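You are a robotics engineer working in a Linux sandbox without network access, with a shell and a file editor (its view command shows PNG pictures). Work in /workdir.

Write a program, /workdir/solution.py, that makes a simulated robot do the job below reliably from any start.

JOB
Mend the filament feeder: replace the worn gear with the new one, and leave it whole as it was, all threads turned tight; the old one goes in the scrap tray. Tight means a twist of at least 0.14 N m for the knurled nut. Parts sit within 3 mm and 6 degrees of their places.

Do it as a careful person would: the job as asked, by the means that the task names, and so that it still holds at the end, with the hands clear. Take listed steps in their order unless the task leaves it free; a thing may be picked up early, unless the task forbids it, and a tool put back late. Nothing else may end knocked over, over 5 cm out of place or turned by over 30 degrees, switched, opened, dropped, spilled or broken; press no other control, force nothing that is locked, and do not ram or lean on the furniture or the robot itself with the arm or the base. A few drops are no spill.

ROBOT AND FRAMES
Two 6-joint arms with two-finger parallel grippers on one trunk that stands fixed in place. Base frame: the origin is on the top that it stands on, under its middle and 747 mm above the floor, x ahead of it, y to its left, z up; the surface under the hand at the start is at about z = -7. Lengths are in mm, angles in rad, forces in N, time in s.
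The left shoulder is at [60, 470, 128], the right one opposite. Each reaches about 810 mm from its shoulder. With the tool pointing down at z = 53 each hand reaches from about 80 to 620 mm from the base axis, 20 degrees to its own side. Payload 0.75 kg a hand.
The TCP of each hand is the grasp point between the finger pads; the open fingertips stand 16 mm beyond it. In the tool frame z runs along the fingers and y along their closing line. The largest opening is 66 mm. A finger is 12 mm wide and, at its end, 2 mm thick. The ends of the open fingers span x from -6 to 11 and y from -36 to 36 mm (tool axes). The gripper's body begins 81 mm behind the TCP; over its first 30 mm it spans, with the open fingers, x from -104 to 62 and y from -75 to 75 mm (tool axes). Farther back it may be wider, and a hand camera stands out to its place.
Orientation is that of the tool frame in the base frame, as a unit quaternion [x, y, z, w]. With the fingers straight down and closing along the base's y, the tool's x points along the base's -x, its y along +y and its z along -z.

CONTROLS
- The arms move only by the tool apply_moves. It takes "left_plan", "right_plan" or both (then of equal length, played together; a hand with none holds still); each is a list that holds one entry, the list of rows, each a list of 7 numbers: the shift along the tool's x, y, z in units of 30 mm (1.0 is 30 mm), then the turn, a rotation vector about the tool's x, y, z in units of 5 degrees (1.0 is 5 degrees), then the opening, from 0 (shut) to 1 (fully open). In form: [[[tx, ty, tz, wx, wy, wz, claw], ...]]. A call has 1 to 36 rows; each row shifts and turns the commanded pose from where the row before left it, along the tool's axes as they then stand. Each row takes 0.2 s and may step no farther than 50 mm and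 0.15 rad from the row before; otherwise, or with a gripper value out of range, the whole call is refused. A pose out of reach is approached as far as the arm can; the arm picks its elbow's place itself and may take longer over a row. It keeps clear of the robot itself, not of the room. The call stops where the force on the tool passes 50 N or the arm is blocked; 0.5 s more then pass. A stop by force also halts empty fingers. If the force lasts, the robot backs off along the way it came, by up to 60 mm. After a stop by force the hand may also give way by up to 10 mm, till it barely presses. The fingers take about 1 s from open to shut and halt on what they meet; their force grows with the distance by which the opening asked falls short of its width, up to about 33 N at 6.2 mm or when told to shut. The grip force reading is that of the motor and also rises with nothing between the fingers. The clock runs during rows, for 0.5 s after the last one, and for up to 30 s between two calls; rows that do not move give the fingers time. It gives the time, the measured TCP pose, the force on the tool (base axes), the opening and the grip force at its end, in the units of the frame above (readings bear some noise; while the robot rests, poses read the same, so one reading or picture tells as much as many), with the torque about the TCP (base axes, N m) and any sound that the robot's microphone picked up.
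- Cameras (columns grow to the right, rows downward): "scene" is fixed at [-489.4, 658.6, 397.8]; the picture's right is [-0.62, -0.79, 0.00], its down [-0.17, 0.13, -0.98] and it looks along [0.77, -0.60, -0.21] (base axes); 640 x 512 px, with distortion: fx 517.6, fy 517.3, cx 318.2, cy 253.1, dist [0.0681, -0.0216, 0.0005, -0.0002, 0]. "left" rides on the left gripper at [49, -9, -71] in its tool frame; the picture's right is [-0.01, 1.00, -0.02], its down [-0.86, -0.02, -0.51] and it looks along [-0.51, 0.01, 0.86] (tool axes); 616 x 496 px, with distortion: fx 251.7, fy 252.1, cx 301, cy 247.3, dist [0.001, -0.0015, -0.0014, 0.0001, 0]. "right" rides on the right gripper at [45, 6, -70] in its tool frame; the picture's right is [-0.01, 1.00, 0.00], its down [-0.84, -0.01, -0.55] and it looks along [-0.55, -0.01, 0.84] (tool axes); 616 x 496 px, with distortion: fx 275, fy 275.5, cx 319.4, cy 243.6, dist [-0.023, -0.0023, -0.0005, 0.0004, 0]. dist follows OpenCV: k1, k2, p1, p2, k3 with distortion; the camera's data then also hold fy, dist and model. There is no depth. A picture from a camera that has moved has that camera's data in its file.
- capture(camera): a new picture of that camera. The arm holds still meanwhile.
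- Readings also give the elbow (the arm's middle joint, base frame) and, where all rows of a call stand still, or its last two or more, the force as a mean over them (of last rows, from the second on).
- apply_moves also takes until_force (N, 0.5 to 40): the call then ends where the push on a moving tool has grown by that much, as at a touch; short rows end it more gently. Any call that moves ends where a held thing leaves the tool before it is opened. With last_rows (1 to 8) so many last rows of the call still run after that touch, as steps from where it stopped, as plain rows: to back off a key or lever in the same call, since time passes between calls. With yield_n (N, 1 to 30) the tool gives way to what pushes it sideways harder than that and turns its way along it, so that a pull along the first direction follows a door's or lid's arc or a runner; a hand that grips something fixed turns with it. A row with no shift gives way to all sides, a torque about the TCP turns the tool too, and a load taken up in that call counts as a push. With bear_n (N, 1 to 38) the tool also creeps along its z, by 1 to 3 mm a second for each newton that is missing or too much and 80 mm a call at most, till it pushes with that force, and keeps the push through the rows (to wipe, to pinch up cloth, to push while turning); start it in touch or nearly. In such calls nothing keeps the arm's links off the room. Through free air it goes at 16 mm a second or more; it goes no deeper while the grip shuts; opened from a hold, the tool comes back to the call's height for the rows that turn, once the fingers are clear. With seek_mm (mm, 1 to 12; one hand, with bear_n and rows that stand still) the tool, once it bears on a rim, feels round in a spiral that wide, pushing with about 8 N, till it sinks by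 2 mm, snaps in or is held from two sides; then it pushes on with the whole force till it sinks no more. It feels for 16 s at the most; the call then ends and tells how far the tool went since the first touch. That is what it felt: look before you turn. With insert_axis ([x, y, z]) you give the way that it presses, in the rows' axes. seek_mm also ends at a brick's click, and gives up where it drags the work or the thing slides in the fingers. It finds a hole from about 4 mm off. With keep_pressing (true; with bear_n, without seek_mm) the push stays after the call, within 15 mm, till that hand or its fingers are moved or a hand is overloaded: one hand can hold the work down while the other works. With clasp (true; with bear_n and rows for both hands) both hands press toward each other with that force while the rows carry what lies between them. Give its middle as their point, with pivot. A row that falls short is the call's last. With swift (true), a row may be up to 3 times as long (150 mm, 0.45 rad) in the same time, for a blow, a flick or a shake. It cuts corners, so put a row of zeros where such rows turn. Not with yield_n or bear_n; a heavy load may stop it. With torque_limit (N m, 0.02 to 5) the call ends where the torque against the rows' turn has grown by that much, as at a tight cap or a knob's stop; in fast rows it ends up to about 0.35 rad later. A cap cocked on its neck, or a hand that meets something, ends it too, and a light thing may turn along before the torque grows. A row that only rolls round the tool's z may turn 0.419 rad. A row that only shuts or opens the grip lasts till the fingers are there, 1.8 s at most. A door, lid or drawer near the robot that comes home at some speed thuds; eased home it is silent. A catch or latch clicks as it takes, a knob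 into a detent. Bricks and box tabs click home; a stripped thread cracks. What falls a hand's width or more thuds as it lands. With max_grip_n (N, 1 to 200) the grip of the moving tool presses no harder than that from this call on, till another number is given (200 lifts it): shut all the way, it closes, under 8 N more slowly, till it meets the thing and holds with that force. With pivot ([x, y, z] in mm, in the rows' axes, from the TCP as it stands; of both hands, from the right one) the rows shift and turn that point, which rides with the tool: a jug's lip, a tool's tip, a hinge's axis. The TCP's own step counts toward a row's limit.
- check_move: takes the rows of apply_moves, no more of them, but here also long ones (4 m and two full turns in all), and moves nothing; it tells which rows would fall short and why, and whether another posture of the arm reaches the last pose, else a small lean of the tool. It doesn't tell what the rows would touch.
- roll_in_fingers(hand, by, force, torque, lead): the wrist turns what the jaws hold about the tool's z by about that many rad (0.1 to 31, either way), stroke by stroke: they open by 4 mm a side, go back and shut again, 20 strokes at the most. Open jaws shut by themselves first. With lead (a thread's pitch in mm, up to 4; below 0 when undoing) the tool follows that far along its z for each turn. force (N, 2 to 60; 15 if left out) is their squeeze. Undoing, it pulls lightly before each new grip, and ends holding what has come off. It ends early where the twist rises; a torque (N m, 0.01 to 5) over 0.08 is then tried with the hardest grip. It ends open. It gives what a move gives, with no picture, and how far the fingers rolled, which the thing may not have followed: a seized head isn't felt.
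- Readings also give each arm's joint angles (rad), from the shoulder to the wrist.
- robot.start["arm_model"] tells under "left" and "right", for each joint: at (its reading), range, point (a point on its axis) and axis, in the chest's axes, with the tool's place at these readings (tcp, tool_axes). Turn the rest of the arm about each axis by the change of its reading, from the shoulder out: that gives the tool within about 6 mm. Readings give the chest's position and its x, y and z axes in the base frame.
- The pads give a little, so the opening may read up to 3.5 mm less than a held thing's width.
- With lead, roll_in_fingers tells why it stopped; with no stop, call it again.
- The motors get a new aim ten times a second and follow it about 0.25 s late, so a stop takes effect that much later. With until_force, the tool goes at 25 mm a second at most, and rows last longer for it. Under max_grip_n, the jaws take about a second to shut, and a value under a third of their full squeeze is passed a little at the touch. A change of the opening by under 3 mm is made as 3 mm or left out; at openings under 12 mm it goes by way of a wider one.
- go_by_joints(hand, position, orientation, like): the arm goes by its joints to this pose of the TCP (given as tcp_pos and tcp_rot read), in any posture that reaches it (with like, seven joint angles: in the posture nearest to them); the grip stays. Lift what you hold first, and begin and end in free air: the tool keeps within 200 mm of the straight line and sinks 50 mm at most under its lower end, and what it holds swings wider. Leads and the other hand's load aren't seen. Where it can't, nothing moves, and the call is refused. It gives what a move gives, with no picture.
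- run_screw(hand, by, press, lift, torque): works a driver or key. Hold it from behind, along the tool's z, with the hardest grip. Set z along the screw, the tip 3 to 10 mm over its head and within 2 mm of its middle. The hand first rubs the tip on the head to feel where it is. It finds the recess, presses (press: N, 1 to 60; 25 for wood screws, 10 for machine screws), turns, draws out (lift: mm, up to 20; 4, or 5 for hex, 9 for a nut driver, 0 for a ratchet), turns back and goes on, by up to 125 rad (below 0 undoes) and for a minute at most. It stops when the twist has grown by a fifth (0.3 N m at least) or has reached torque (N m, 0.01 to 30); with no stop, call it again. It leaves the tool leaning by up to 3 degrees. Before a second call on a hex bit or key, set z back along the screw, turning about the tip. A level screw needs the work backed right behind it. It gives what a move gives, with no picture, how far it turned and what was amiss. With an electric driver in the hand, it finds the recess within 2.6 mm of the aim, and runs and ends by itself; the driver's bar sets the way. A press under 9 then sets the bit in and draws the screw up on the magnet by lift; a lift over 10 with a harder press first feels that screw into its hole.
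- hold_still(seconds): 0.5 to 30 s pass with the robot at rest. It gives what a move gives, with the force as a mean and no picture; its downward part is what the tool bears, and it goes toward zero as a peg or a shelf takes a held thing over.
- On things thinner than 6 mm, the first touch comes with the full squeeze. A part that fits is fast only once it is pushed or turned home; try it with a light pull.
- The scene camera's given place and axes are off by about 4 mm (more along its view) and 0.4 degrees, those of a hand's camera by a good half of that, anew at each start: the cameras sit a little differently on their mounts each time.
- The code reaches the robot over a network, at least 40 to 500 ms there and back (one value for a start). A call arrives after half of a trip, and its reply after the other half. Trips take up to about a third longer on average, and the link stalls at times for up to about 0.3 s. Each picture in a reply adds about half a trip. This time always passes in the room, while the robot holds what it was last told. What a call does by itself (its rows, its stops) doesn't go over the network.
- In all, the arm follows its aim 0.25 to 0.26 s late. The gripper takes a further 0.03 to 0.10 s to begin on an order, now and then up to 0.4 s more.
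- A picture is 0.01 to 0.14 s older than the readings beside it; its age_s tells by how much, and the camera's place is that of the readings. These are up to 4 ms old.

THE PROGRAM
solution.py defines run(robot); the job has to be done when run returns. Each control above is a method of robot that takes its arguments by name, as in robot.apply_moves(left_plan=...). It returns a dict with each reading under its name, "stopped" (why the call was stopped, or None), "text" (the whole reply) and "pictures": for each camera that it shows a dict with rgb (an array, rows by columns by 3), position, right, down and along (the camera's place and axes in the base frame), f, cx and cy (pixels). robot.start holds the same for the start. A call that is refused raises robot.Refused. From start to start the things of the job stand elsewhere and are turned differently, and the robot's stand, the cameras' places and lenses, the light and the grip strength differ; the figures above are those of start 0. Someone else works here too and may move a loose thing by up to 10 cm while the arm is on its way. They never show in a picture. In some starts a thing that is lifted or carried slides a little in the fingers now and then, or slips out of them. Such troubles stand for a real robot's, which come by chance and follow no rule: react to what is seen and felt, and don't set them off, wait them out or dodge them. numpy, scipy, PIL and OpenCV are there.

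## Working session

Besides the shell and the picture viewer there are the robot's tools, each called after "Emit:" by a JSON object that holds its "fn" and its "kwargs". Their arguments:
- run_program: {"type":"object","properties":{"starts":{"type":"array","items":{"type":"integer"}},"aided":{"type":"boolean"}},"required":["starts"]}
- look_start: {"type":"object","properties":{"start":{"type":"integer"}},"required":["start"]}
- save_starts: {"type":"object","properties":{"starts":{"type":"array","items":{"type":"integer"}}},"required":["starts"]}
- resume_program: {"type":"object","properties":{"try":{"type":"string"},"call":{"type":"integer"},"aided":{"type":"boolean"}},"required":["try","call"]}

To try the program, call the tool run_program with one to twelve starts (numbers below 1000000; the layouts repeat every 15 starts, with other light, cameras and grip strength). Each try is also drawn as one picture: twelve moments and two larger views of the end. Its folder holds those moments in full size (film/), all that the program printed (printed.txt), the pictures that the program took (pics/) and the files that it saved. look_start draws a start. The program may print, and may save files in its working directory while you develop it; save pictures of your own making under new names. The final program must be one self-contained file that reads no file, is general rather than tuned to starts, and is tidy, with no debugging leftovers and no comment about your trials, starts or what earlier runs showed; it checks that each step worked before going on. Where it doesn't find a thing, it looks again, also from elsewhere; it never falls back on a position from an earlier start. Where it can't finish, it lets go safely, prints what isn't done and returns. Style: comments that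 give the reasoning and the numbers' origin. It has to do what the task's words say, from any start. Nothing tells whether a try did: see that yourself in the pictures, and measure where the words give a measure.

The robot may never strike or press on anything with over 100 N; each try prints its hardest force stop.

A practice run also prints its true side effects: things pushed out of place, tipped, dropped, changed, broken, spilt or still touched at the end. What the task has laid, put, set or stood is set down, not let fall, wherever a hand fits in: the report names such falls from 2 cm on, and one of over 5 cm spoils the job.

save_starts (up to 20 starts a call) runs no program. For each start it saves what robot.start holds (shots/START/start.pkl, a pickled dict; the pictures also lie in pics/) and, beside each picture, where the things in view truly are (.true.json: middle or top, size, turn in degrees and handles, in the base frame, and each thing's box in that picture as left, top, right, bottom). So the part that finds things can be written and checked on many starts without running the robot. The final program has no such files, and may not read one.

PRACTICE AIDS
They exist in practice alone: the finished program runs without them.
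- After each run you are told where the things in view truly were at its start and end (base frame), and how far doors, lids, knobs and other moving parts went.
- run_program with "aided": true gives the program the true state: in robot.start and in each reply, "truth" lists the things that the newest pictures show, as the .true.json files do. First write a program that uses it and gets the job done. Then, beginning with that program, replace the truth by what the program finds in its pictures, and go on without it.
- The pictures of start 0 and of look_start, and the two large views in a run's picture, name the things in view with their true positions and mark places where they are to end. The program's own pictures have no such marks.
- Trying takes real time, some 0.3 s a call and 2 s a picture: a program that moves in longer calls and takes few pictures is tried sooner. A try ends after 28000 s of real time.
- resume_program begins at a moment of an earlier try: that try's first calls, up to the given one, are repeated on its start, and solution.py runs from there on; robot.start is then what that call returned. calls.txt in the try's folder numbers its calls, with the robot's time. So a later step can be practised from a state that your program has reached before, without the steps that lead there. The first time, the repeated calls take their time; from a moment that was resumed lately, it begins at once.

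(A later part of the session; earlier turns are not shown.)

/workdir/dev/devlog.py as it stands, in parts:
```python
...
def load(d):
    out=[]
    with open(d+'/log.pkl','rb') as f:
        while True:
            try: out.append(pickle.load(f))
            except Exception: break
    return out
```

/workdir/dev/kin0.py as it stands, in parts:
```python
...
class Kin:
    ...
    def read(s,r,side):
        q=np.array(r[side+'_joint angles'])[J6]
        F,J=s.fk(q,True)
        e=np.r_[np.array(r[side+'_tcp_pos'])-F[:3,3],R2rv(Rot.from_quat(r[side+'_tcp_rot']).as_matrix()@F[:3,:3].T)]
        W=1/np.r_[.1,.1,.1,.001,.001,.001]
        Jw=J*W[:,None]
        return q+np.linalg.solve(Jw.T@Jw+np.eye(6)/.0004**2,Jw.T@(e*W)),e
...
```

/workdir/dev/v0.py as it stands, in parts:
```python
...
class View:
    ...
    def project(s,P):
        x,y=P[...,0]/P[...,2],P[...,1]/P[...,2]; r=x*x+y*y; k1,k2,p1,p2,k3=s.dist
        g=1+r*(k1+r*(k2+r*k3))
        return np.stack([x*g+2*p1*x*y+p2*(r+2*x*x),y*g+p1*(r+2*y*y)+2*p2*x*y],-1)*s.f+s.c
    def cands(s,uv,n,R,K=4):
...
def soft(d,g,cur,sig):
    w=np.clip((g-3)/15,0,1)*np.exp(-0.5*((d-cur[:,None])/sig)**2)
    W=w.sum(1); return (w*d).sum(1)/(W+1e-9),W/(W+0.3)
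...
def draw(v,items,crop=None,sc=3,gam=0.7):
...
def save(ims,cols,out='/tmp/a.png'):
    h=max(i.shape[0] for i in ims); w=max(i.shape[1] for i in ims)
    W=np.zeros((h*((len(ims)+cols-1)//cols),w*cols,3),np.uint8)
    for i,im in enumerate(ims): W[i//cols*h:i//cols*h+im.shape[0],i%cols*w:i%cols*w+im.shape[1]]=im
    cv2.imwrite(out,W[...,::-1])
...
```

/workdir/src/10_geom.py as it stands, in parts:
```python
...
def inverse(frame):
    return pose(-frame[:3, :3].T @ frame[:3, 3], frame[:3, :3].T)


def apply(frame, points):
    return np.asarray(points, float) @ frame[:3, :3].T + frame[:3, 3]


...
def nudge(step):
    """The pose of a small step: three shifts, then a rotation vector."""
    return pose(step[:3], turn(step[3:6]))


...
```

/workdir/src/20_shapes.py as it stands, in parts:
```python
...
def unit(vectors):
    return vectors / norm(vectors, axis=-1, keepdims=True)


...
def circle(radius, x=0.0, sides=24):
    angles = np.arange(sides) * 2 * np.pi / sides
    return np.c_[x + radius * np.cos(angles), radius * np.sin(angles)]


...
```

```bash
cd /workdir && cat src/40_arm.py dev/t_collect.py dev/devlog.py
```

```text
# ---------------------------------------------------------------------------
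# An arm: its kinematics, and moves that allow for the friction in its joints.
# ---------------------------------------------------------------------------

class Trouble(Exception):
    """A step that did not work and that its own retries could not put right."""


JOINTS = [0, 1, 3, 4, 5, 6]  # the third of the seven readings belongs to no joint
# A joint stays put until its aim leads it by about this much (half the measured width of
# its hysteresis loop, taken at the low end so that a move rather falls short than overshoots).
PLAY = np.array([2.5, 11.5, 7.0, 3.0, 3.0, 1.0]) / 1000
FULL_OPENING = 66.0
TIP = 16.0  # the fingertips stand this far beyond the TCP
MAX_ROWS = 36


class Arm:
    def __init__(self, robot, side):
        self.robot, self.side = robot, side
        model, chest = robot.start["arm_model"][side], np.array(robot.start["chest position"])
        self.zero = np.array(model["at"])[JOINTS]
        self.limits = np.array(model["range"])[JOINTS]
        self.pivots = np.array(model["point"])[JOINTS] + chest
        self.axes = np.array(model["axis"])[JOINTS]
        self.axes /= norm(self.axes, axis=1, keepdims=True)
        self.tool_at_zero = pose(model["tcp"] + chest, Rotation.from_matrix(np.transpose(model["tool_axes"])).as_matrix())
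        self.shoulder = self.pivots[1]
        self.offsets = np.zeros(6)  # true minus read joint angles, found by calibration
        self.claw = FULL_OPENING
        self.take_in(robot.start)
        self.aim = self.joints.copy()  # rows are steps from the commanded pose, so that is tracked
        self.sag = np.zeros(6)  # where a joint would rest without friction, minus its aim
        self.given_mount = inverse(self.chain(self.joints)[0]) @ camera_pose(robot.start["pictures"][side])
        self.mount = self.given_mount

    def chain(self, joints):
        """The tool's pose and its Jacobian."""
        frame, axes, pivots = np.eye(4), [], []
        for axis, pivot, angle in zip(self.axes, self.pivots, joints - self.zero):
            axes.append(frame[:3, :3] @ axis)
            pivots.append(apply(frame, pivot))
            rotation = turn(axis * angle)
            frame = frame @ pose(pivot - rotation @ pivot, rotation)
        tool = frame @ self.tool_at_zero
        return tool, np.vstack([np.cross(axes, tool[:3, 3] - pivots).T, np.transpose(axes)])

    def azimuth(self, place):
        return np.arctan2(place[1] - self.shoulder[1], place[0] - self.shoulder[0])

    def solve(self, goal, near=None):
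        """The readings at which the tool truly has this pose, or None if it is out of reach."""
        if near is None:
            out = self.azimuth(goal[:3, 3])
            sign = np.sign(self.axes[0, 2])  # the left arm counts its waist and rolls the other way
            near = np.array([sign * out, 0.3, 1.5, 0, 1.3, sign * wrap(out - yaw_of(goal))])
        joints = near + self.offsets
        lever = np.array([1, 1, 1, 200, 200, 200.0])  # the hand is 200 mm long
        for _ in range(40):
            tool, jacobian = self.chain(joints)
            miss, jacobian = gap(tool, goal) * lever, jacobian * lever[:, None]
            if np.abs(miss).max() < 0.01:
                joints = joints - self.offsets
                inside = (joints > self.limits[:, 0] + 0.1) & (joints < self.limits[:, 1] - 0.05)
                return joints if inside.all() else None
            step = np.linalg.solve(jacobian.T @ jacobian + np.eye(6), jacobian.T @ miss)
            joints = joints + step * min(1, 0.4 / np.abs(step).max())
        return None

    def take_in(self, reply):
        """Keep a reply's readings. The angles are rounded to 1 mrad; the TCP reading refines them."""
        self.reply = reply
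        joints = np.array(reply[self.side + "_joint angles"])[JOINTS]
        tool, jacobian = self.chain(joints)
        read = pose(reply[self.side + "_tcp_pos"], Rotation.from_quat(reply[self.side + "_tcp_rot"]).as_matrix())
        trust = 1 / np.array([0.1, 0.1, 0.1, 0.001, 0.001, 0.001])
        jacobian = jacobian * trust[:, None]
        self.joints = joints + np.linalg.solve(jacobian.T @ jacobian + np.eye(6) / 0.0004 ** 2,
                                               jacobian.T @ (gap(tool, read) * trust))
        self.opening = reply[self.side + "_opening"]
        self.force = np.array(reply[self.side + "_ft_force"])

    @property
    def tool(self):
        return self.chain(self.joints + self.offsets)[0]

    def line(self, start, goal, stride):
        """Poses from start to goal. The hand turns the way that keeps its wrist off the end stop."""
        ends = [self.azimuth(f[:3, 3]) + wrap(yaw_of(f) - self.azimuth(f[:3, 3])) for f in (start, goal)]
        spin = ends[1] - ends[0]
        lean = turn_of(start[:3, :3].T @ turn([0, 0, -spin]) @ goal[:3, :3])
        shift = goal[:3, 3] - start[:3, 3]
        count = int(np.ceil(max(norm(shift) / stride, (abs(spin) + norm(lean)) / 0.11, 1)))
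        return [pose(start[:3, 3] + t * shift, turn([0, 0, t * spin]) @ start[:3, :3] @ turn(t * lean))
                for t in np.arange(1, count + 1) / count]

    def plan(self, goals, stride):
        path, start = [self.joints], self.tool
        for goal in goals:
            for frame in self.line(start, goal, stride):
                path.append(self.solve(frame, path[-1]))
                if path[-1] is None:
                    raise Trouble(f"the {self.side} arm can't reach {np.round(frame[:3, 3])}")
            start = goal
        return path

    def rows_for(self, aims):
        frames = [self.chain(aim)[0] for aim in [self.aim] + aims]
        return [self.row(step_of(inverse(a) @ b)) for a, b in zip(frames, frames[1:])]

    def row(self, step=(0, 0, 0, 0, 0, 0)):
        units = [30.0] * 3 + [np.radians(5)] * 3
        return [float(v) for v in np.divide(step, units)] + [float(self.claw / FULL_OPENING)]

    def play(self, rows, **options):
        """Run rows; tells whether all of them were carried out as given."""
        for first in range(0, len(rows), MAX_ROWS):
            reply = self.robot.apply_moves(**{self.side + "_plan": [rows[first:first + MAX_ROWS]]}, **options)
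            self.take_in(reply)
            if reply["stopped"] or any("approached as far" in key for key in reply):
                return False
        return True

    def move(self, *goals, stride=30.0, exact=False, **options):
        """Go through the goals on straight lines, stride mm a row.

        An exact move aims each joint ahead by its play, in the direction that it has to go."""
        path = self.plan(goals, stride)
        lead, aims, rest = self.aim + self.sag - self.joints, [], self.joints
        for joints in path[1:]:
            moving = np.abs(joints - rest) > 0.0006
            lead, rest = np.where(moving, np.sign(joints - rest) * PLAY, lead), np.where(moving, joints, rest)
            aims.append(joints + lead * exact - self.sag)
        if not self.play(self.rows_for(aims), **options):
            self.aim = self.joints.copy()
            return False
        self.aim = aims[-1]
        # A joint that slid slowly along trails by its whole play; of any other, only the bounds are known.
        slid = exact & ((self.joints - path[0]) * np.sign(lead) > 0.002)
        lead = np.where(slid, lead, np.clip(self.aim + self.sag - self.joints, -PLAY, PLAY))
        self.sag = self.joints + lead - self.aim
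        return True

    def settle(self, goal, within=0.5, height=1.0, tries=8):
        """Correct until the fingertips are at the goal, sideways and in height."""
        tips = pose([0, 0, TIP - 5])
        for attempt in range(tries + 1):
            miss = gap(self.tool @ tips, goal @ tips)
            if norm(miss[:2]) < within and abs(miss[2]) < height and norm(miss[3:]) < 0.015:
                return True
            if attempt < tries:
                self.move(goal, stride=5.0, exact=True)
        return False

    def set_claw(self, opening):
        self.claw = opening
        self.play([self.row()] * 3)


def camera_pose(p): return pose(p['position'],Rotation.from_matrix(np.array([p['right'],p['down'],p['along']]).T).as_matrix())
import sys; sys.path.insert(0,'/workdir/dev')
from devlog import *
def run(robot):
    robot=Logged(robot); sys.stdout=open('out.txt','w',buffering=1)
    tr={t['name']:t for t in robot.start['truth']}
    f=np.array(tr['feeder cover']['centre']); fy=np.radians(tr['feeder cover']['yaw'])
    A={s:Arm(robot,s) for s in ('left','right')}
    def cap(a,tag):
        robot.tag=tag; robot.note(q=a.joints,side=a.side,opening=a.opening); robot.capture(camera=a.side)
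    def mv(a,g,**k):
        ok=a.move(g,**k); print(a.side,ok,g[:3,3],gap(g,a.tool)[:3],a.sag*1000,[ (k,v) for k,v in a.reply.items() if 'hand' in k])
    for s,g in (('left',1),('right',-1)):
        a=A[s]
        mv(a,fingers_down([270,g*190,310],0,0.2)); cap(a,'survey')
        mv(a,fingers_down([170,g*190,310],0,0.5)); cap(a,'survey')
        mv(a,fingers_down([300,g*400,300],0))
    main='right' if f[1]<0 else 'left'
    for s in sorted(A,key=lambda s:s==main):
        a=A[s]; az=a.azimuth(f); g=1 if s=='left' else -1
        views=[(az+g*.3,30,130),(az+g*1.3,0,60),(az+g*2.5,10,60),(az+g*.1,30,50)] if s==main else [(az+g*.2,110,130),(az+g*.7,90,60)]
        for yaw,back,h in views:
            try: mv(a,fingers_down(f+[0,0,h]-back*heading(yaw),yaw)); cap(a,'cal')
            except Trouble as e: print(e)
        if s!=main: mv(a,fingers_down([300,g*400,300],0))
    for o in (40,22):
        a.set_claw(o); print(a.opening); cap(a,'cal')
    rng=np.random.default_rng(0); c=f+[0,0,80]
    for i in range(8):
        g=fingers_down(c+rng.normal(size=3)*(8 if i%2 else 1),yaw); n=robot.n
        if i%2: c=g[:3,3]
        ok=a.settle(g); print('settle',ok,robot.n-n,gap(g,a.tool)[:3])
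"""development-only wrapper that records every call"""
import pickle, time, numpy as np
np.set_printoptions(precision=2, suppress=True, linewidth=220)
class Logged:
    def __init__(s, robot):
        s._r=robot; s.start=robot.start; s.Refused=robot.Refused; s.n=0; s.tag=''
        s._f=open('log.pkl','wb'); s._dump('start',{},robot.start)
    def _dump(s,name,kw,r):
        pickle.dump(dict(n=s.n,name=name,kw=kw,r=r,tag=s.tag),s._f); s._f.flush()
    def note(s,**kw): s._dump('note',kw,None)
    def __getattr__(s,name):
        f=getattr(s._r,name)
        def g(**kw):
            r=f(**kw); s.n+=1; s._dump(name,kw,r); return r
        return g
def load(d):
    out=[]
    with open(d+'/log.pkl','rb') as f:
        while True:
            try: out.append(pickle.load(f))
            except Exception: break
    return out
```

```bash
cd /workdir && cat dev/v0.py dev/cal1.py dev/cal4.py dev/cal5.py dev/mont.py
```

```text
exec(open('/workdir/src/10_geom.py').read()); exec(open('/workdir/src/20_shapes.py').read())
import sys; sys.path.insert(0,'/workdir/dev')
from devlog import *
class View:
    def __init__(s,p):
        s.rgb=p['rgb']; s.img=cv2.GaussianBlur(s.rgb.astype(np.float32),(0,0),0.6)
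        s.f=np.array([p['f'],p.get('fy',p['f'])]); s.c=np.array([p['cx'],p['cy']]); s.dist=np.array(p.get('dist',[0]*5),float)
        s.read=pose(p['position'],Rotation.from_matrix(np.array([p['right'],p['down'],p['along']]).T).as_matrix())
    def project(s,P):
        x,y=P[...,0]/P[...,2],P[...,1]/P[...,2]; r=x*x+y*y; k1,k2,p1,p2,k3=s.dist
        g=1+r*(k1+r*(k2+r*k3))
        return np.stack([x*g+2*p1*x*y+p2*(r+2*x*x),y*g+p1*(r+2*y*y)+2*p2*x*y],-1)*s.f+s.c
    def cands(s,uv,n,R,K=4):
        st=np.arange(-R-1,R+1.01,0.5); t=np.c_[-n[:,1],n[:,0]]
        pr=0
        for o in (-1,0,1):
            g=(uv[:,None]+o*t[:,None]+st[None,:,None]*n[:,None]).astype(np.float32)
            pr=pr+cv2.remap(s.img,g[...,0],g[...,1],cv2.INTER_CUBIC,borderMode=cv2.BORDER_REPLICATE)/3
        G=norm(pr[:,2:]-pr[:,:-2],axis=2); a,b,c=G[:,:-2],G[:,1:-1],G[:,2:]
        pk=np.where((b>a)&(b>=c),b,0); pos=st[2:-2]+0.25*(a-c)/np.minimum(a-2*b+c,-1e-6)
        i=np.argsort(-pk,1)[:,:K]
        return np.take_along_axis(pos,i,1).clip(-R-1,R+1),np.take_along_axis(pk,i,1)
def match(v,sh,M,R,mask=None):
    idx=sh.edges_seen_from(np.linalg.inv(M)[:3,3])
    uv=v.project(apply(M,sh.points[idx])); t=v.project(apply(M,sh.points[idx]+0.2*sh.tangents[idx]))-uv
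    l=norm(t,axis=1); n=np.c_[t[:,1],-t[:,0]]/l[:,None]
    h,w=v.rgb.shape[:2]
    ok=(uv>3).all(1)&(uv<[w-4,h-4]).all(1)
    if mask is not None: ok&=mask[uv[:,1].astype(int).clip(0,h-1),uv[:,0].astype(int).clip(0,w-1)]==0
    idx,uv,n,l=idx[ok],uv[ok],n[ok],l[ok]
    d,g=v.cands(uv,n,R)
    return idx,uv,n,d,g,np.minimum(1,l/0.3)
def soft(d,g,cur,sig):
    w=np.clip((g-3)/15,0,1)*np.exp(-0.5*((d-cur[:,None])/sig)**2)
    W=w.sum(1); return (w*d).sum(1)/(W+1e-9),W/(W+0.3)
def fit(v,sh,M,sched=((8,4),(5,2),(3,1.2),(3,0.7)),mask=None):
    for R,sig in sched:
        idx,uv,n,d,g,l=match(v,sh,M,R,mask); P=sh.points[idx]
        f=lambda M:((v.project(apply(M,P))-uv)*n).sum(1)
        for it in range(5):
            cur=f(M); tgt,w=soft(d,g,cur,sig); w=w*l*sh.lengths[idx]/2
            J=np.stack([(f(M@nudge(e*1e-4))-cur)/1e-4 for e in np.eye(6)],1)
            M=M@nudge(np.linalg.solve(J.T@(J*w[:,None])+np.diag([1,1,1,3e3,3e3,3e3]),J.T@(w*(tgt-cur))))
    return M,w.sum()/(l*sh.lengths[idx]/2).sum(),np.sqrt((w*(tgt-cur)**2).sum()/w.sum())
def coarse(v,sh,M,R=45,mask=None):
    idx,uv,n,d,g,l=match(v,sh,M,1,mask)
    gx=cv2.Sobel(v.img,-1,1,0)/8; gy=cv2.Sobel(v.img,-1,0,1)/8
    E=[]
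    for k in range(8):
        a=k*np.pi/8; e=norm(gx*np.cos(a)+gy*np.sin(a),axis=2)-norm(-gx*np.sin(a)+gy*np.cos(a),axis=2)
        E.append(np.pad(cv2.GaussianBlur(np.clip(e/12,0,1).astype(np.float32),(0,0),1.5),R))
    k=np.round(np.arctan2(n[:,1],n[:,0])/(np.pi/8)).astype(int)%8
    S=0
    for (u,w_),kk,ll in zip(np.round(uv).astype(int),k,l): S=S+ll*E[kk][w_:w_+2*R+1,u:u+2*R+1]
    j,i=np.unravel_index(S.argmax(),S.shape); z=apply(M,sh.points[idx])[:,2].mean()
    return pose([(i-R)*z/v.f[0],(j-R)*z/v.f[1],0])@M
def draw(v,items,crop=None,sc=3,gam=0.7):
    im=(255*(v.rgb/255.)**gam).astype(np.uint8)
    l,t,r,b=crop or (0,0,im.shape[1],im.shape[0])
    im=cv2.resize(im[t:b,l:r],None,fx=sc,fy=sc,interpolation=cv2.INTER_CUBIC)
    for (sh,M),col in zip(items,[(0,255,0),(0,255,255),(255,0,255),(255,255,0)]*3):
        idx=sh.edges_seen_from(np.linalg.inv(M)[:3,3])
        for p in v.project(apply(M,sh.points[idx])):
            q=(p-[l,t]+0.5)*sc-0.5
            if np.abs(q).max()<1e4: cv2.circle(im,(int(round(q[0])),int(round(q[1]))),1,col,-1)
    return im
def save(ims,cols,out='/tmp/a.png'):
    h=max(i.shape[0] for i in ims); w=max(i.shape[1] for i in ims)
    W=np.zeros((h*((len(ims)+cols-1)//cols),w*cols,3),np.uint8)
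    for i,im in enumerate(ims): W[i//cols*h:i//cols*h+im.shape[0],i%cols*w:i%cols*w+im.shape[1]]=im
    cv2.imwrite(out,W[...,::-1])
def bundle(model,P0,V,Ms,masks,sched=((5,2),(4,1.5),(3,1),(3,.7),(3,.7)),free=None):
    keys=free or list(P0); p={k:v+np.random.uniform(0,.02) for k,v in P0.items()}; nk=len(keys)
    for R,sig in sched:
      for rep in range(2):
        sh=model(p); dP=[]
        for k in keys:
            s2=model({**p,k:p[k]+1e-5}); dP.append((s2.points-sh.points)/1e-5)
        H=np.eye(nk)*0.3; B=np.zeros(nk); keep=[]; tot=0;n_=0;ee=0
        for v,M,mask in zip(V,Ms,masks):
            idx,uv,n,d,g,l=match(v,sh,M,R,mask); P=sh.points[idx]
            f=lambda M,P:((v.project(apply(M,P))-uv)*n).sum(1)
            cur=f(M,P); tgt,w=soft(d,g,cur,sig); w=w*l*sh.lengths[idx]/2
            J=np.stack([f(M@nudge(e*1e-4),P)/1e-4 for e in np.eye(6)],1)
            K=np.stack([f(M,P+1e-3*x[idx])/1e-3 for x in dP],1)
            A=np.linalg.inv(J.T@(J*w[:,None])+np.eye(6)*1e-3); C=J.T@(K*w[:,None]); b=J.T@(w*tgt)
            H+=K.T@(K*w[:,None])-C.T@A@C; B+=K.T@(w*tgt)-C.T@A@b; keep.append((A,C,b)); tot+=w.sum(); n_+=(l*sh.lengths[idx]/2).sum(); ee+=(w*tgt**2).sum()
        dp=np.linalg.solve(H,B)
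        for i,(A,C,b) in enumerate(keep): Ms[i]=Ms[i]@nudge(A@(b-C@dp))
        for k,x in zip(keys,dp): p[k]+=x
    print('q',tot/n_,'rms',np.sqrt(ee/tot)); print({k:round(float(p[k]),2) for k in keys})
    return p
exec(open('/workdir/dev/v0.py').read())
P0=dict(fw=100,fh=12,rl=96,rw=56,r0=46,r1=54,cl=94,cw=36,c0=76,c1=84,kx=2,kr=13.7,k0=87,k1=101,nx=38,nr=10.75,n0=89,n1=97,ndz=0.5,hr=2.7,bx=-9,bw=10,b0=16,b1=28,bz=62,m1=46,fz=58,f1=40,f0=37,fr=3.5,cx=0,cy=0)
def model(p):
    globals().update({'_'+k:v for k,v in p.items()})
    pr=[box(130,_fw,0,_fh),box(42,42,_fh,_r0,x=2,weight=0),box(_rl,_rw,_r0,_r1),box(_cl,_cw,_c0,_c1,x=_cx,y=_cy),drum(_kr,_k0,_k1,x=_kx,sides=40)]
    for g in (-1,1):
        dz=_ndz*(g>0)
        pr+=[drum(7,_r1,_c0,x=g*_nx,weight=0),drum(_nr,_n0+dz,_n1+dz,x=g*_nx,sides=32),drum(_hr,_n1+dz-1,_n1+dz,x=g*_nx,sides=12),box(_bw,_b1-_b0,_r1,_bz,x=_bx,y=g*(_b0+_b1)/2),
             drum(_fr,_f0,_f1,sides=12,frame=pose([_bx,0,_fz],turn([-g*np.pi/2,0,0]))),drum(3.7,_b1,_f0,sides=12,weight=0,frame=pose([_bx,0,_fz],turn([-g*np.pi/2,0,0])))]
    pr+=[drum(10.7,_r1,_c0,x=2,weight=0),drum(8,_r1,_r1+12,x=-18.5,weight=0)]
    return Shape(*pr)
if __name__=='__main__':
    L=load('runs/003_start4'); s=0.962
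    F=upright([151,99,-8],np.radians(81))@np.diag([s,s,s,1])
    sh=model(P0); V=[];Ms=[]
    mask=np.zeros((496,616),np.uint8)
    cv2.fillPoly(mask,[np.array([[0,210],[190,172],[196,205],[60,496],[0,496]]),np.array([[350,186],[616,250],[616,496],[420,496],[346,215]])],1)
    for e in [e for e in L if e['name']=='capture']:
        v=View(e['r']['pictures']['left']); M=inverse(v.read)@F
        M=coarse(v,sh,M,mask=mask); M,q,r=fit(v,sh,M,mask=mask)
        C=F@np.linalg.inv(M); g=gap(v.read,C); print(e['n'],round(q,2),round(r,2),g[:3],np.degrees(g[3:]))
        V.append(v);Ms.append(M)
    pickle.dump((V,Ms,mask),open('/tmp/c1.pkl','wb'))
    save([draw(V[i],[(sh,Ms[i])],(120,10,440,290),2.5) for i in (12,11,5,4)],2)
__name__='x'; exec(open('/workdir/dev/cal1.py').read().replace('box(130,_fw,0,_fh)','box(_fl,_fw,_fb,_fh)').replace(',sides=40','').replace(',sides=32','').replace(',sides=12',''))
from kin0 import Kin
import glob
from scipy.optimize import least_squares
P0.update(rl=92.8,rw=53,r0=47,r1=54,b1=26.6,f0=35,f1=37.8,bx=-10,bw=9.3,fl=129,fb=0,fh=12.5,fw=99,n0=88.5,n1=97.5,ndz=0,fz=58,b0=15,bz=62.8,nr=10.85,hr=2.8,fr=3.4)
sh=model(P0); OUT=[]; AV=[];AM=[]
for run in sorted(glob.glob('runs/005*')):
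  L=load(run); t=L[0]['r']['truth'][0]; s=sum(t['size'][:2])/230; F=upright([*t['centre'][:2],t['foot_top_z'][0]],np.radians(t['yaw']))
  for side in ('left','right'):
    k=Kin(L[0]['r'],side); D=[]; VV=[]
    for e in L:
        if e['name']=='note': q=e['kw']['q']; o=e['kw']['opening']
        if e['name']=='capture' and e['kw']['camera']==side:
            v=View(e['r']['pictures'][side]); VV.append((v,o)); X0=inverse(k.fk(q))@v.read
            if e['tag']!='cal': continue
            M=inverse(v.read)@F@np.diag([s,s,s,1])
            M=coarse(v,sh,M); M,ql,r=fit(v,sh,M); M,ql,r=fit(v,sh,M)
            D.append((q,v.read,M@np.diag([1/s,1/s,1/s,1]),ql))
            if o>60: AV.append(v);AM.append(M)
    def res(x,full=False):
        out=[]
        for q,rd,M,ql in D:
            C=k.fk(q+x[:6])@inverse(k.fk(q))@rd@nudge(x[6:12]); Fp=F@upright(x[12:15],x[15])
            Mm=M.copy(); Mm[:3,3]*=1+x[16]; top=pose([0,0,90])
            out.append(gap(Fp@top,C@Mm@top))
        out=np.array(out)
        if full: return out
        return np.r_[(out/[.3,.3,.3,.004,.004,.003]).ravel(),x/np.r_[.02,.01,.01,.06,.02,.06,[2]*3,[.004]*3,[.4]*3,.006,.003]]
    r=least_squares(res,np.zeros(17),loss='soft_l1',x_scale='jac'); x=r.x; o=res(x,True)
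    print(run[9:],side[0],'dq',np.degrees(x[:6]).round(1),'X',x[6:9].round(1),'res',np.abs(o[:,:3]).max().round(2),np.degrees(np.abs(o[:,3:]).max()).round(2),np.array([d[3] for d in D])*4)
    if len(D)>3: OUT.append((VV,X0@nudge(x[6:12])))
pickle.dump(OUT,open('/tmp/c4.pkl','wb'))
p=bundle(model,P0,AV,AM,[None]*len(AV),sched=((3,1),(3,.7),(3,.7),(3,.7)),free=[k for k in P0 if k not in('nx','c1','m1','ndz')])
exec(open('/workdir/dev/v0.py').read())
OUT=pickle.load(open('/tmp/c4.pkl','rb'))
P0=dict(xa=-5,xb=5,yi=0,yo=2,zt=16,xa2=-18,xb2=18,yi2=0,yo2=15)
def fm(p,o=66):
    out=[]
    for g in (1,-1):
        R=lambda a,b,i,j,z: level(rectangle(b-a,j-i,(a+b)/2,g*(o/2+(i+j)/2)),z)
        out.append(Solid(R(p['xa2'],p['xb2'],p['yi2'],p['yo2'],-24),R(p['xa'],p['xb'],p['yi'],p['yo'],p['zt'])))
    sh=Shape(*out); sh.lengths[sh.points[:,2]<-23]=0
    return sh
if __name__=='__main__':
    save([draw(VV[i][0],[(fm(P0,VV[i][1]),inverse(X))],(60,150,560,400),1.4,.5) for VV,X in OUT[:2] for i in (1,-2,-1)],2)
#!/usr/bin/env python3
# mont.py out cols scale [crop=l,t,r,b] [rot] files...
import sys
from PIL import Image, ImageDraw
a=sys.argv[1:]; out=a[0]; cols=int(a[1]); sc=float(a[2]); a=a[3:]
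crop=None; rot=False; gam=1
while a[0].startswith(('crop=','rot','gam=')):
    if a[0]=='rot': rot=True
    elif a[0].startswith('gam='): gam=float(a[0][4:])
    else: crop=tuple(int(x) for x in a[0][5:].split(','))
    a=a[1:]
ims=[]
for f in a:
    im=Image.open(f).convert('RGB')
    if crop: im=im.crop(crop)
    if rot: im=im.rotate(180)
    if gam!=1: im=im.point(lambda v:int(255*(v/255)**gam))
    im=im.resize((int(im.width*sc),int(im.height*sc)),Image.BICUBIC)
    ImageDraw.Draw(im).text((3,3),'/'.join(f.replace('/pics','').split('/')[-2:]),fill=(0,255,255))
    ims.append(im)
w=max(i.width for i in ims); h=max(i.height for i in ims)
W=Image.new('RGB',(w*cols,h*((len(ims)+cols-1)//cols)))
for i,im in enumerate(ims): W.paste(im,((i%cols)*w,(i//cols)*h))
W.save(out)
```

```bash
cd /workdir && sed -i "s/^pickle.dump(OUT/View.__module__='__main__'; pickle.dump(OUT/" dev/cal4.py && time python dev/cal4.py && python dev/cal5.py && echo done
```

```text
start0 l dq [-0.2  0.3 -0.1  1.   0.7  4.1] X [ 0.7  3.1 -0. ] res 0.4 0.4 [2.53 2.77]
start0 r dq [ 0.4 -0.4  0.   0.5 -0.9 -0.7] X [-3.1  0.3  4.1] res 0.67 0.4 [2.47 2.49 2.42 2.22 1.98 1.75]
start1 l dq [ 0.9  0.6 -0.4 -3.6 -0.1 -1.4] X [ 2.  -3.4 -0.9] res 0.6 0.45 [2.8  2.8  2.58 2.68 2.56 2.29]
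start1 r dq [ 1.2  0.2 -0.9 -2.  -2.   1.1] X [-1.   0.1 -0.2] res 0.16 0.24 [2.73 2.71]
start10 l dq [ 0.2  0.7 -0.1 -2.2  0.8 -3. ] X [ 3.7  0.5 -0.5] res 0.15 0.1 [2.73 2.51]
start10 r dq [ 1.4  1.4 -0.1 -2.6 -1.7  5.7] X [-3.7  1.6  0.3] res 15.93 2.43 [2.49 2.44 2.71 2.49 1.36 1.19]
start12 l dq [-0.3  0.1 -0.   1.3 -1.3  0.2] X [ 1.1 -1.3  0.2] res 0.18 0.66 [2.8  2.83]
start12 r dq [ 0.3  0.5 -0.5 -0.6  0.2  2.4] X [0.3 1.9 1.5] res 0.25 0.62 [2.47 2.47 2.63 2.46 2.2  1.92]
start3 l dq [ 1.3  1.2 -1.  -3.4 -0.1  1.4] X [0.4 0.4 1. ] res 0.39 0.14 [2.75 2.6  2.43 2.44 2.24 2.07]
start3 r dq [-1.   0.1  0.   2.   0.5  0.4] X [-0.3  1.6  0.3] res 0.04 0.08 [2.62 2.61]
start5 l dq [-0.7 -0.1  0.2  3.4 -1.  -2.2] X [ 0.6 -0.8  0.5] res 0.06 0.16 [2.77 2.75]
start5 r dq [-0.   0.6 -0.2 -4.   2.3  2.1] X [-3.   0.6  2.5] res 1.87 0.72 [2.88 1.98 2.73 2.74 2.54 2.36]
start7 l dq [ 0.6  0.1 -0.1 -1.3 -0.4 -2.1] X [ 1.8 -1.5 -0.3] res 0.34 0.37 [2.77 2.84 2.75 2.47 2.05 1.92]
start7 r dq [-0.9  0.   0.1  0.   2.9 -0.1] X [-1.7 -0.4 -0.5] res 0.33 0.48 [2.35 2.45]
start9 l dq [-0.8 -0.4  0.1  2.5 -0.9  0.3] X [ 2.7 -0.7  0. ] res 0.29 0.18 [2.79 2.58]
start9 r dq [ 1.6  1.2 -1.4 -3.7  0.5 -1.1] X [-3.9 -0.2  4.6] res 4.07 3.45 [2.69 2.71 2.68 2.37 1.48 1.53]
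q 0.6591317442285827 rms 0.40562171836579397
{'fw': 98.07, 'fh': 13.57, 'rl': 93.24, 'rw': 53.07, 'r0': 47.54, 'r1': 54.02, 'cl': 93.92, 'cw': 35.88, 'c0': 76.13, 'kx': 1.97, 'kr': 13.75, 'k0': 87.1, 'k1': 100.95, 'nr': 10.91, 'n0': 88.72, 'n1': 97.71, 'hr': 2.63, 'bx': -9.93, 'bw': 9.23, 'b0': 13.88, 'b1': 26.49, 'bz': 62.77, 'fz': 58.14, 'f1': 37.74, 'f0': 35.0, 'fr': 3.24, 'cx': 0.03, 'cy': -0.01, 'fl': 128.61, 'fb': 0.3}
done
real	0m34.362s
user	0m49.228s
sys	0m1.693s
```

View /workdir/start0/pics/000_scene.png

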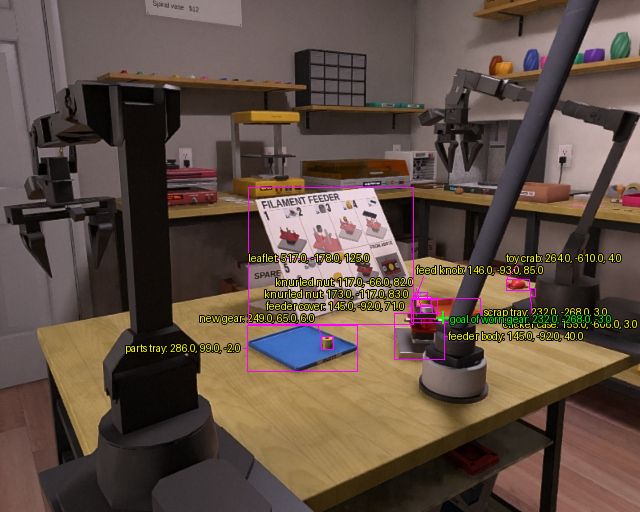

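View /tmp/a.png

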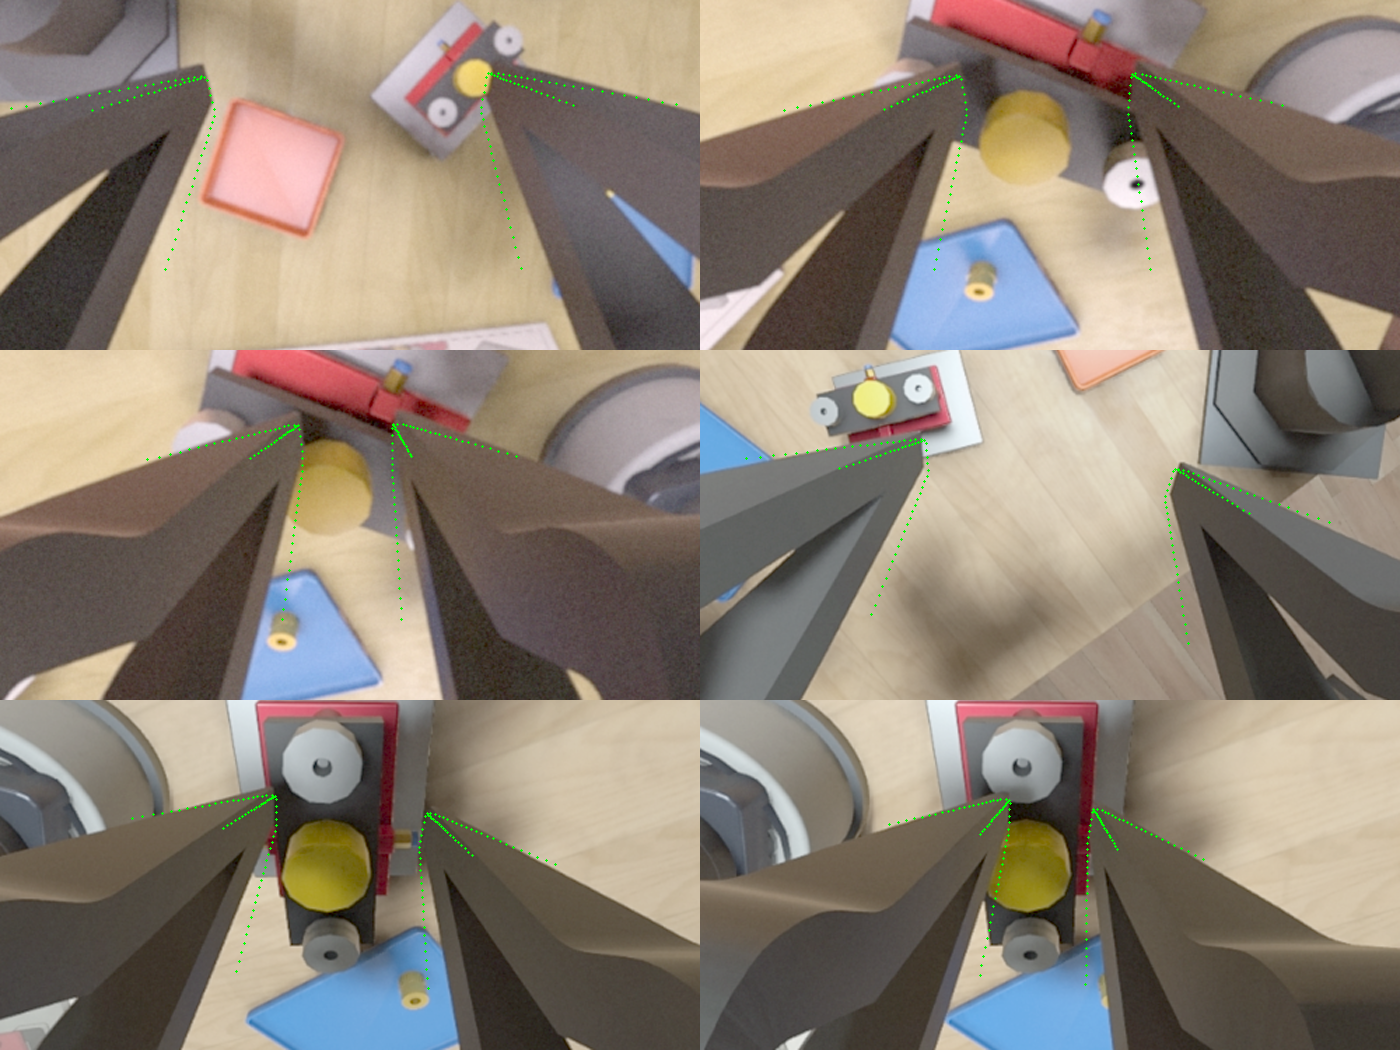

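```bash
cd /workdir && cat > dev/cal6.py <<'EOF'
exec(open('/workdir/dev/v0.py').read())
OUT=pickle.load(open('/tmp/c4.pkl','rb'))
from scipy.optimize import least_squares
P0=dict(xa=-5,xb=5,yi=0,yo=2,xa2=-12,xb2=14,yi2=1,yo2=15)
keys=list(P0)
def lines(p,o):
    out=[]
    for g in (1,-1):
        Y=lambda y:g*(o/2+y)
        out+=[([p['xa'],Y(p['yi']),16],[p['xa2'],Y(p['yi2']),-24],20),([p['xb'],Y(p['yo']),16],[p['xb2'],Y(p['yo2']),-24],20),([p['xb'],Y(p['yi']),16],[p['xb2'],Y(p['yi2']),-24],20),([p['xa'],Y(p['yi']),16],[p['xb'],Y(p['yi']),16],8)]
    P=[];T=[]
    for a,b,n in out:
        a,b=np.array(a,float),np.array(b,float)
        for t in (np.arange(n)+.5)/n: P.append(a+t*(b-a)); T.append(unit(b-a))
    return np.array(P),np.array(T)
x=np.r_[list(P0.values()),np.zeros(6*len(OUT))]; nk=len(keys)
def proj(x,i,v,o):
    P,T=lines(dict(zip(keys,x)),o); M=inverse(OUT[i][1]@nudge(x[nk+6*i:nk+6*i+6])); return v.project(apply(M,P)),v.project(apply(M,P+.2*T))
for R,sig in ((20,10),(14,6),(8,3),(5,2),(3,1),(3,1)):
    D=[]
    for i,(VV,X) in enumerate(OUT):
        for v,o in VV:
            uv,t=proj(x,i,v,o); t=unit(t-uv); n=np.c_[t[:,1],-t[:,0]]; d,g=v.cands(uv,n,R); tg,w=soft(d,g,np.zeros(len(d)),sig); D.append((i,v,o,uv,n,tg,w))
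    def res(x):
        C={}
        out=[]
        for i,v,o,uv,n,tg,w in D:
            if (i,o) not in C: C[i,o]=proj(x,i,v,o)[0]
            out.append((((C[i,o]-uv)*n).sum(1)-tg)*np.sqrt(w)*.3)
        return np.r_[np.concatenate(out),(x[nk:].reshape(-1,6)/[1,1,1,.004,.004,.004]).ravel()]
    r=least_squares(res,x,loss='soft_l1',f_scale=1,max_nfev=4,x_scale='jac'); x=r.x; print(R,dict(zip(keys,x.round(2).tolist())),np.sqrt((r.fun**2).mean())/.3)
print(x[nk:].reshape(-1,6)*[1,1,1,57,57,57])
W=np.array([d[-1] for d in D]); E=np.array([d[-2] for d in D])
print((W.mean(0)).reshape(2,-1).round(1)); print(((W*E).sum(0)/W.sum(0)).reshape(2,-1).round(1))
ims=[]
for i in (0,1):
  for j in (1,-1):
    v,o=OUT[i][0][j]; l,t=150,170; im=draw(v,[],(l,t,450,330),2.4,.5)
    for p in proj(x,i,v,o)[0]:
        q=(p-[l,t]+.5)*2.4-.5; cv2.circle(im,(int(round(q[0])),int(round(q[1]))),1,(0,255,0),-1)
    ims.append(im)
save(ims,2)
EOF
time python dev/cal6.py
```

```text
20 {'xa': -0.58, 'xb': 8.57, 'yi': -0.88, 'yo': 0.76, 'xa2': -10.65, 'xb2': 16.79, 'yi2': 1.11, 'yo2': 14.49} 3.8392616341110193
14 {'xa': -2.96, 'xb': 6.99, 'yi': -0.53, 'yo': -1.65, 'xa2': -14.93, 'xb2': 15.41, 'yi2': 2.31, 'yo2': 17.74} 1.9910696211616494
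8 {'xa': -1.51, 'xb': 8.77, 'yi': -0.3, 'yo': -1.1, 'xa2': -15.33, 'xb2': 16.14, 'yi2': 3.34, 'yo2': 19.55} 0.8399646888598133
5 {'xa': -1.7, 'xb': 8.6, 'yi': -0.11, 'yo': -0.16, 'xa2': -15.95, 'xb2': 15.81, 'yi2': 3.75, 'yo2': 19.97} 0.5378820114046141
3 {'xa': -1.79, 'xb': 8.37, 'yi': 0.01, 'yo': 0.74, 'xa2': -15.95, 'xb2': 15.81, 'yi2': 3.83, 'yo2': 19.75} 0.40086221995845156
3 {'xa': -1.81, 'xb': 8.28, 'yi': 0.03, 'yo': 1.1, 'xa2': -15.93, 'xb2': 15.83, 'yi2': 3.83, 'yo2': 19.62} 0.37856685884665664
[[-0.46 -0.05  0.66 -0.06 -0.03  0.1 ]
 [ 0.11 -0.79  1.88  0.12  0.    0.02]
 [ 0.03 -1.42  3.67  0.16 -0.05 -0.28]
 [-0.04 -0.24  1.67  0.09 -0.03 -0.25]
 [-0.46 -2.27  3.02 -0.07 -0.04  0.04]
 [ 0.39 -0.18  1.56  0.06 -0.07 -0.03]
 [ 0.03  0.18  0.11  0.04 -0.01 -0.13]
 [ 0.25 -0.32 -1.45 -0.09 -0.01  0.04]]
[[0.7 0.7 0.7 0.7 0.7 0.7 0.7 0.7 0.7 0.7 0.7 0.8 0.8 0.7 0.7 0.7 0.8 0.8 0.8 0.7 0.7 0.7 0.7 0.7 0.7 0.7 0.7 0.7 0.7 0.7 0.7 0.7 0.7 0.7 0.7 0.7 0.7 0.7 0.7 0.7 0.6 0.5 0.4 0.5 0.5 0.5 0.5 0.5 0.5 0.5 0.5 0.5 0.5 0.4
  0.5 0.4 0.4 0.4 0.4 0.4 0.7 0.7 0.7 0.7 0.7 0.7 0.7 0.7]
 [0.7 0.7 0.7 0.7 0.7 0.8 0.7 0.8 0.8 0.8 0.8 0.8 0.8 0.8 0.8 0.8 0.8 0.8 0.8 0.7 0.7 0.7 0.7 0.7 0.7 0.7 0.7 0.7 0.7 0.7 0.8 0.8 0.8 0.8 0.8 0.7 0.8 0.7 0.7 0.7 0.7 0.5 0.5 0.5 0.5 0.5 0.5 0.5 0.5 0.5 0.5 0.5 0.5 0.5
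  0.5 0.5 0.5 0.5 0.5 0.5 0.7 0.7 0.7 0.7 0.7 0.7 0.7 0.7]]
[[-0.   0.  -0.  -0.  -0.  -0.1 -0.  -0.  -0.  -0.1 -0.1 -0.1  0.  -0.  -0.1 -0.1 -0.1 -0.1 -0.1 -0.1 -0.   0.2  0.2  0.2  0.2  0.2  0.2  0.1  0.1  0.   0.   0.   0.   0.  -0.1 -0.  -0.  -0.  -0.1 -0.1  0.2  0.8  0.2
  -0.4 -0.4 -0.3 -0.3 -0.3 -0.3 -0.2 -0.2 -0.1 -0.1  0.   0.1  0.1  0.2  0.2  0.3  0.4  0.  -0.1 -0.1 -0.1 -0.1 -0.1 -0.2 -0.2]
 [ 0.1  0.   0.1  0.   0.   0.   0.  -0.1 -0.  -0.1 -0.  -0.1 -0.1 -0.1 -0.1 -0.1 -0.1 -0.1 -0.1 -0.1  0.2  0.  -0.  -0.  -0.   0.  -0.  -0.  -0.   0.   0.  -0.  -0.  -0.  -0.  -0.  -0.  -0.   0.1  0.  -0.  -0.8 -0.2
   0.4  0.5  0.5  0.5  0.4  0.4  0.3  0.3  0.2  0.2  0.2  0.1 -0.  -0.  -0.1 -0.2 -0.2  0.  -0.1 -0.  -0.  -0.  -0.1  0.   0.1]]
real	0m30.232s
user	0m33.452s
sys	0m0.319s
```

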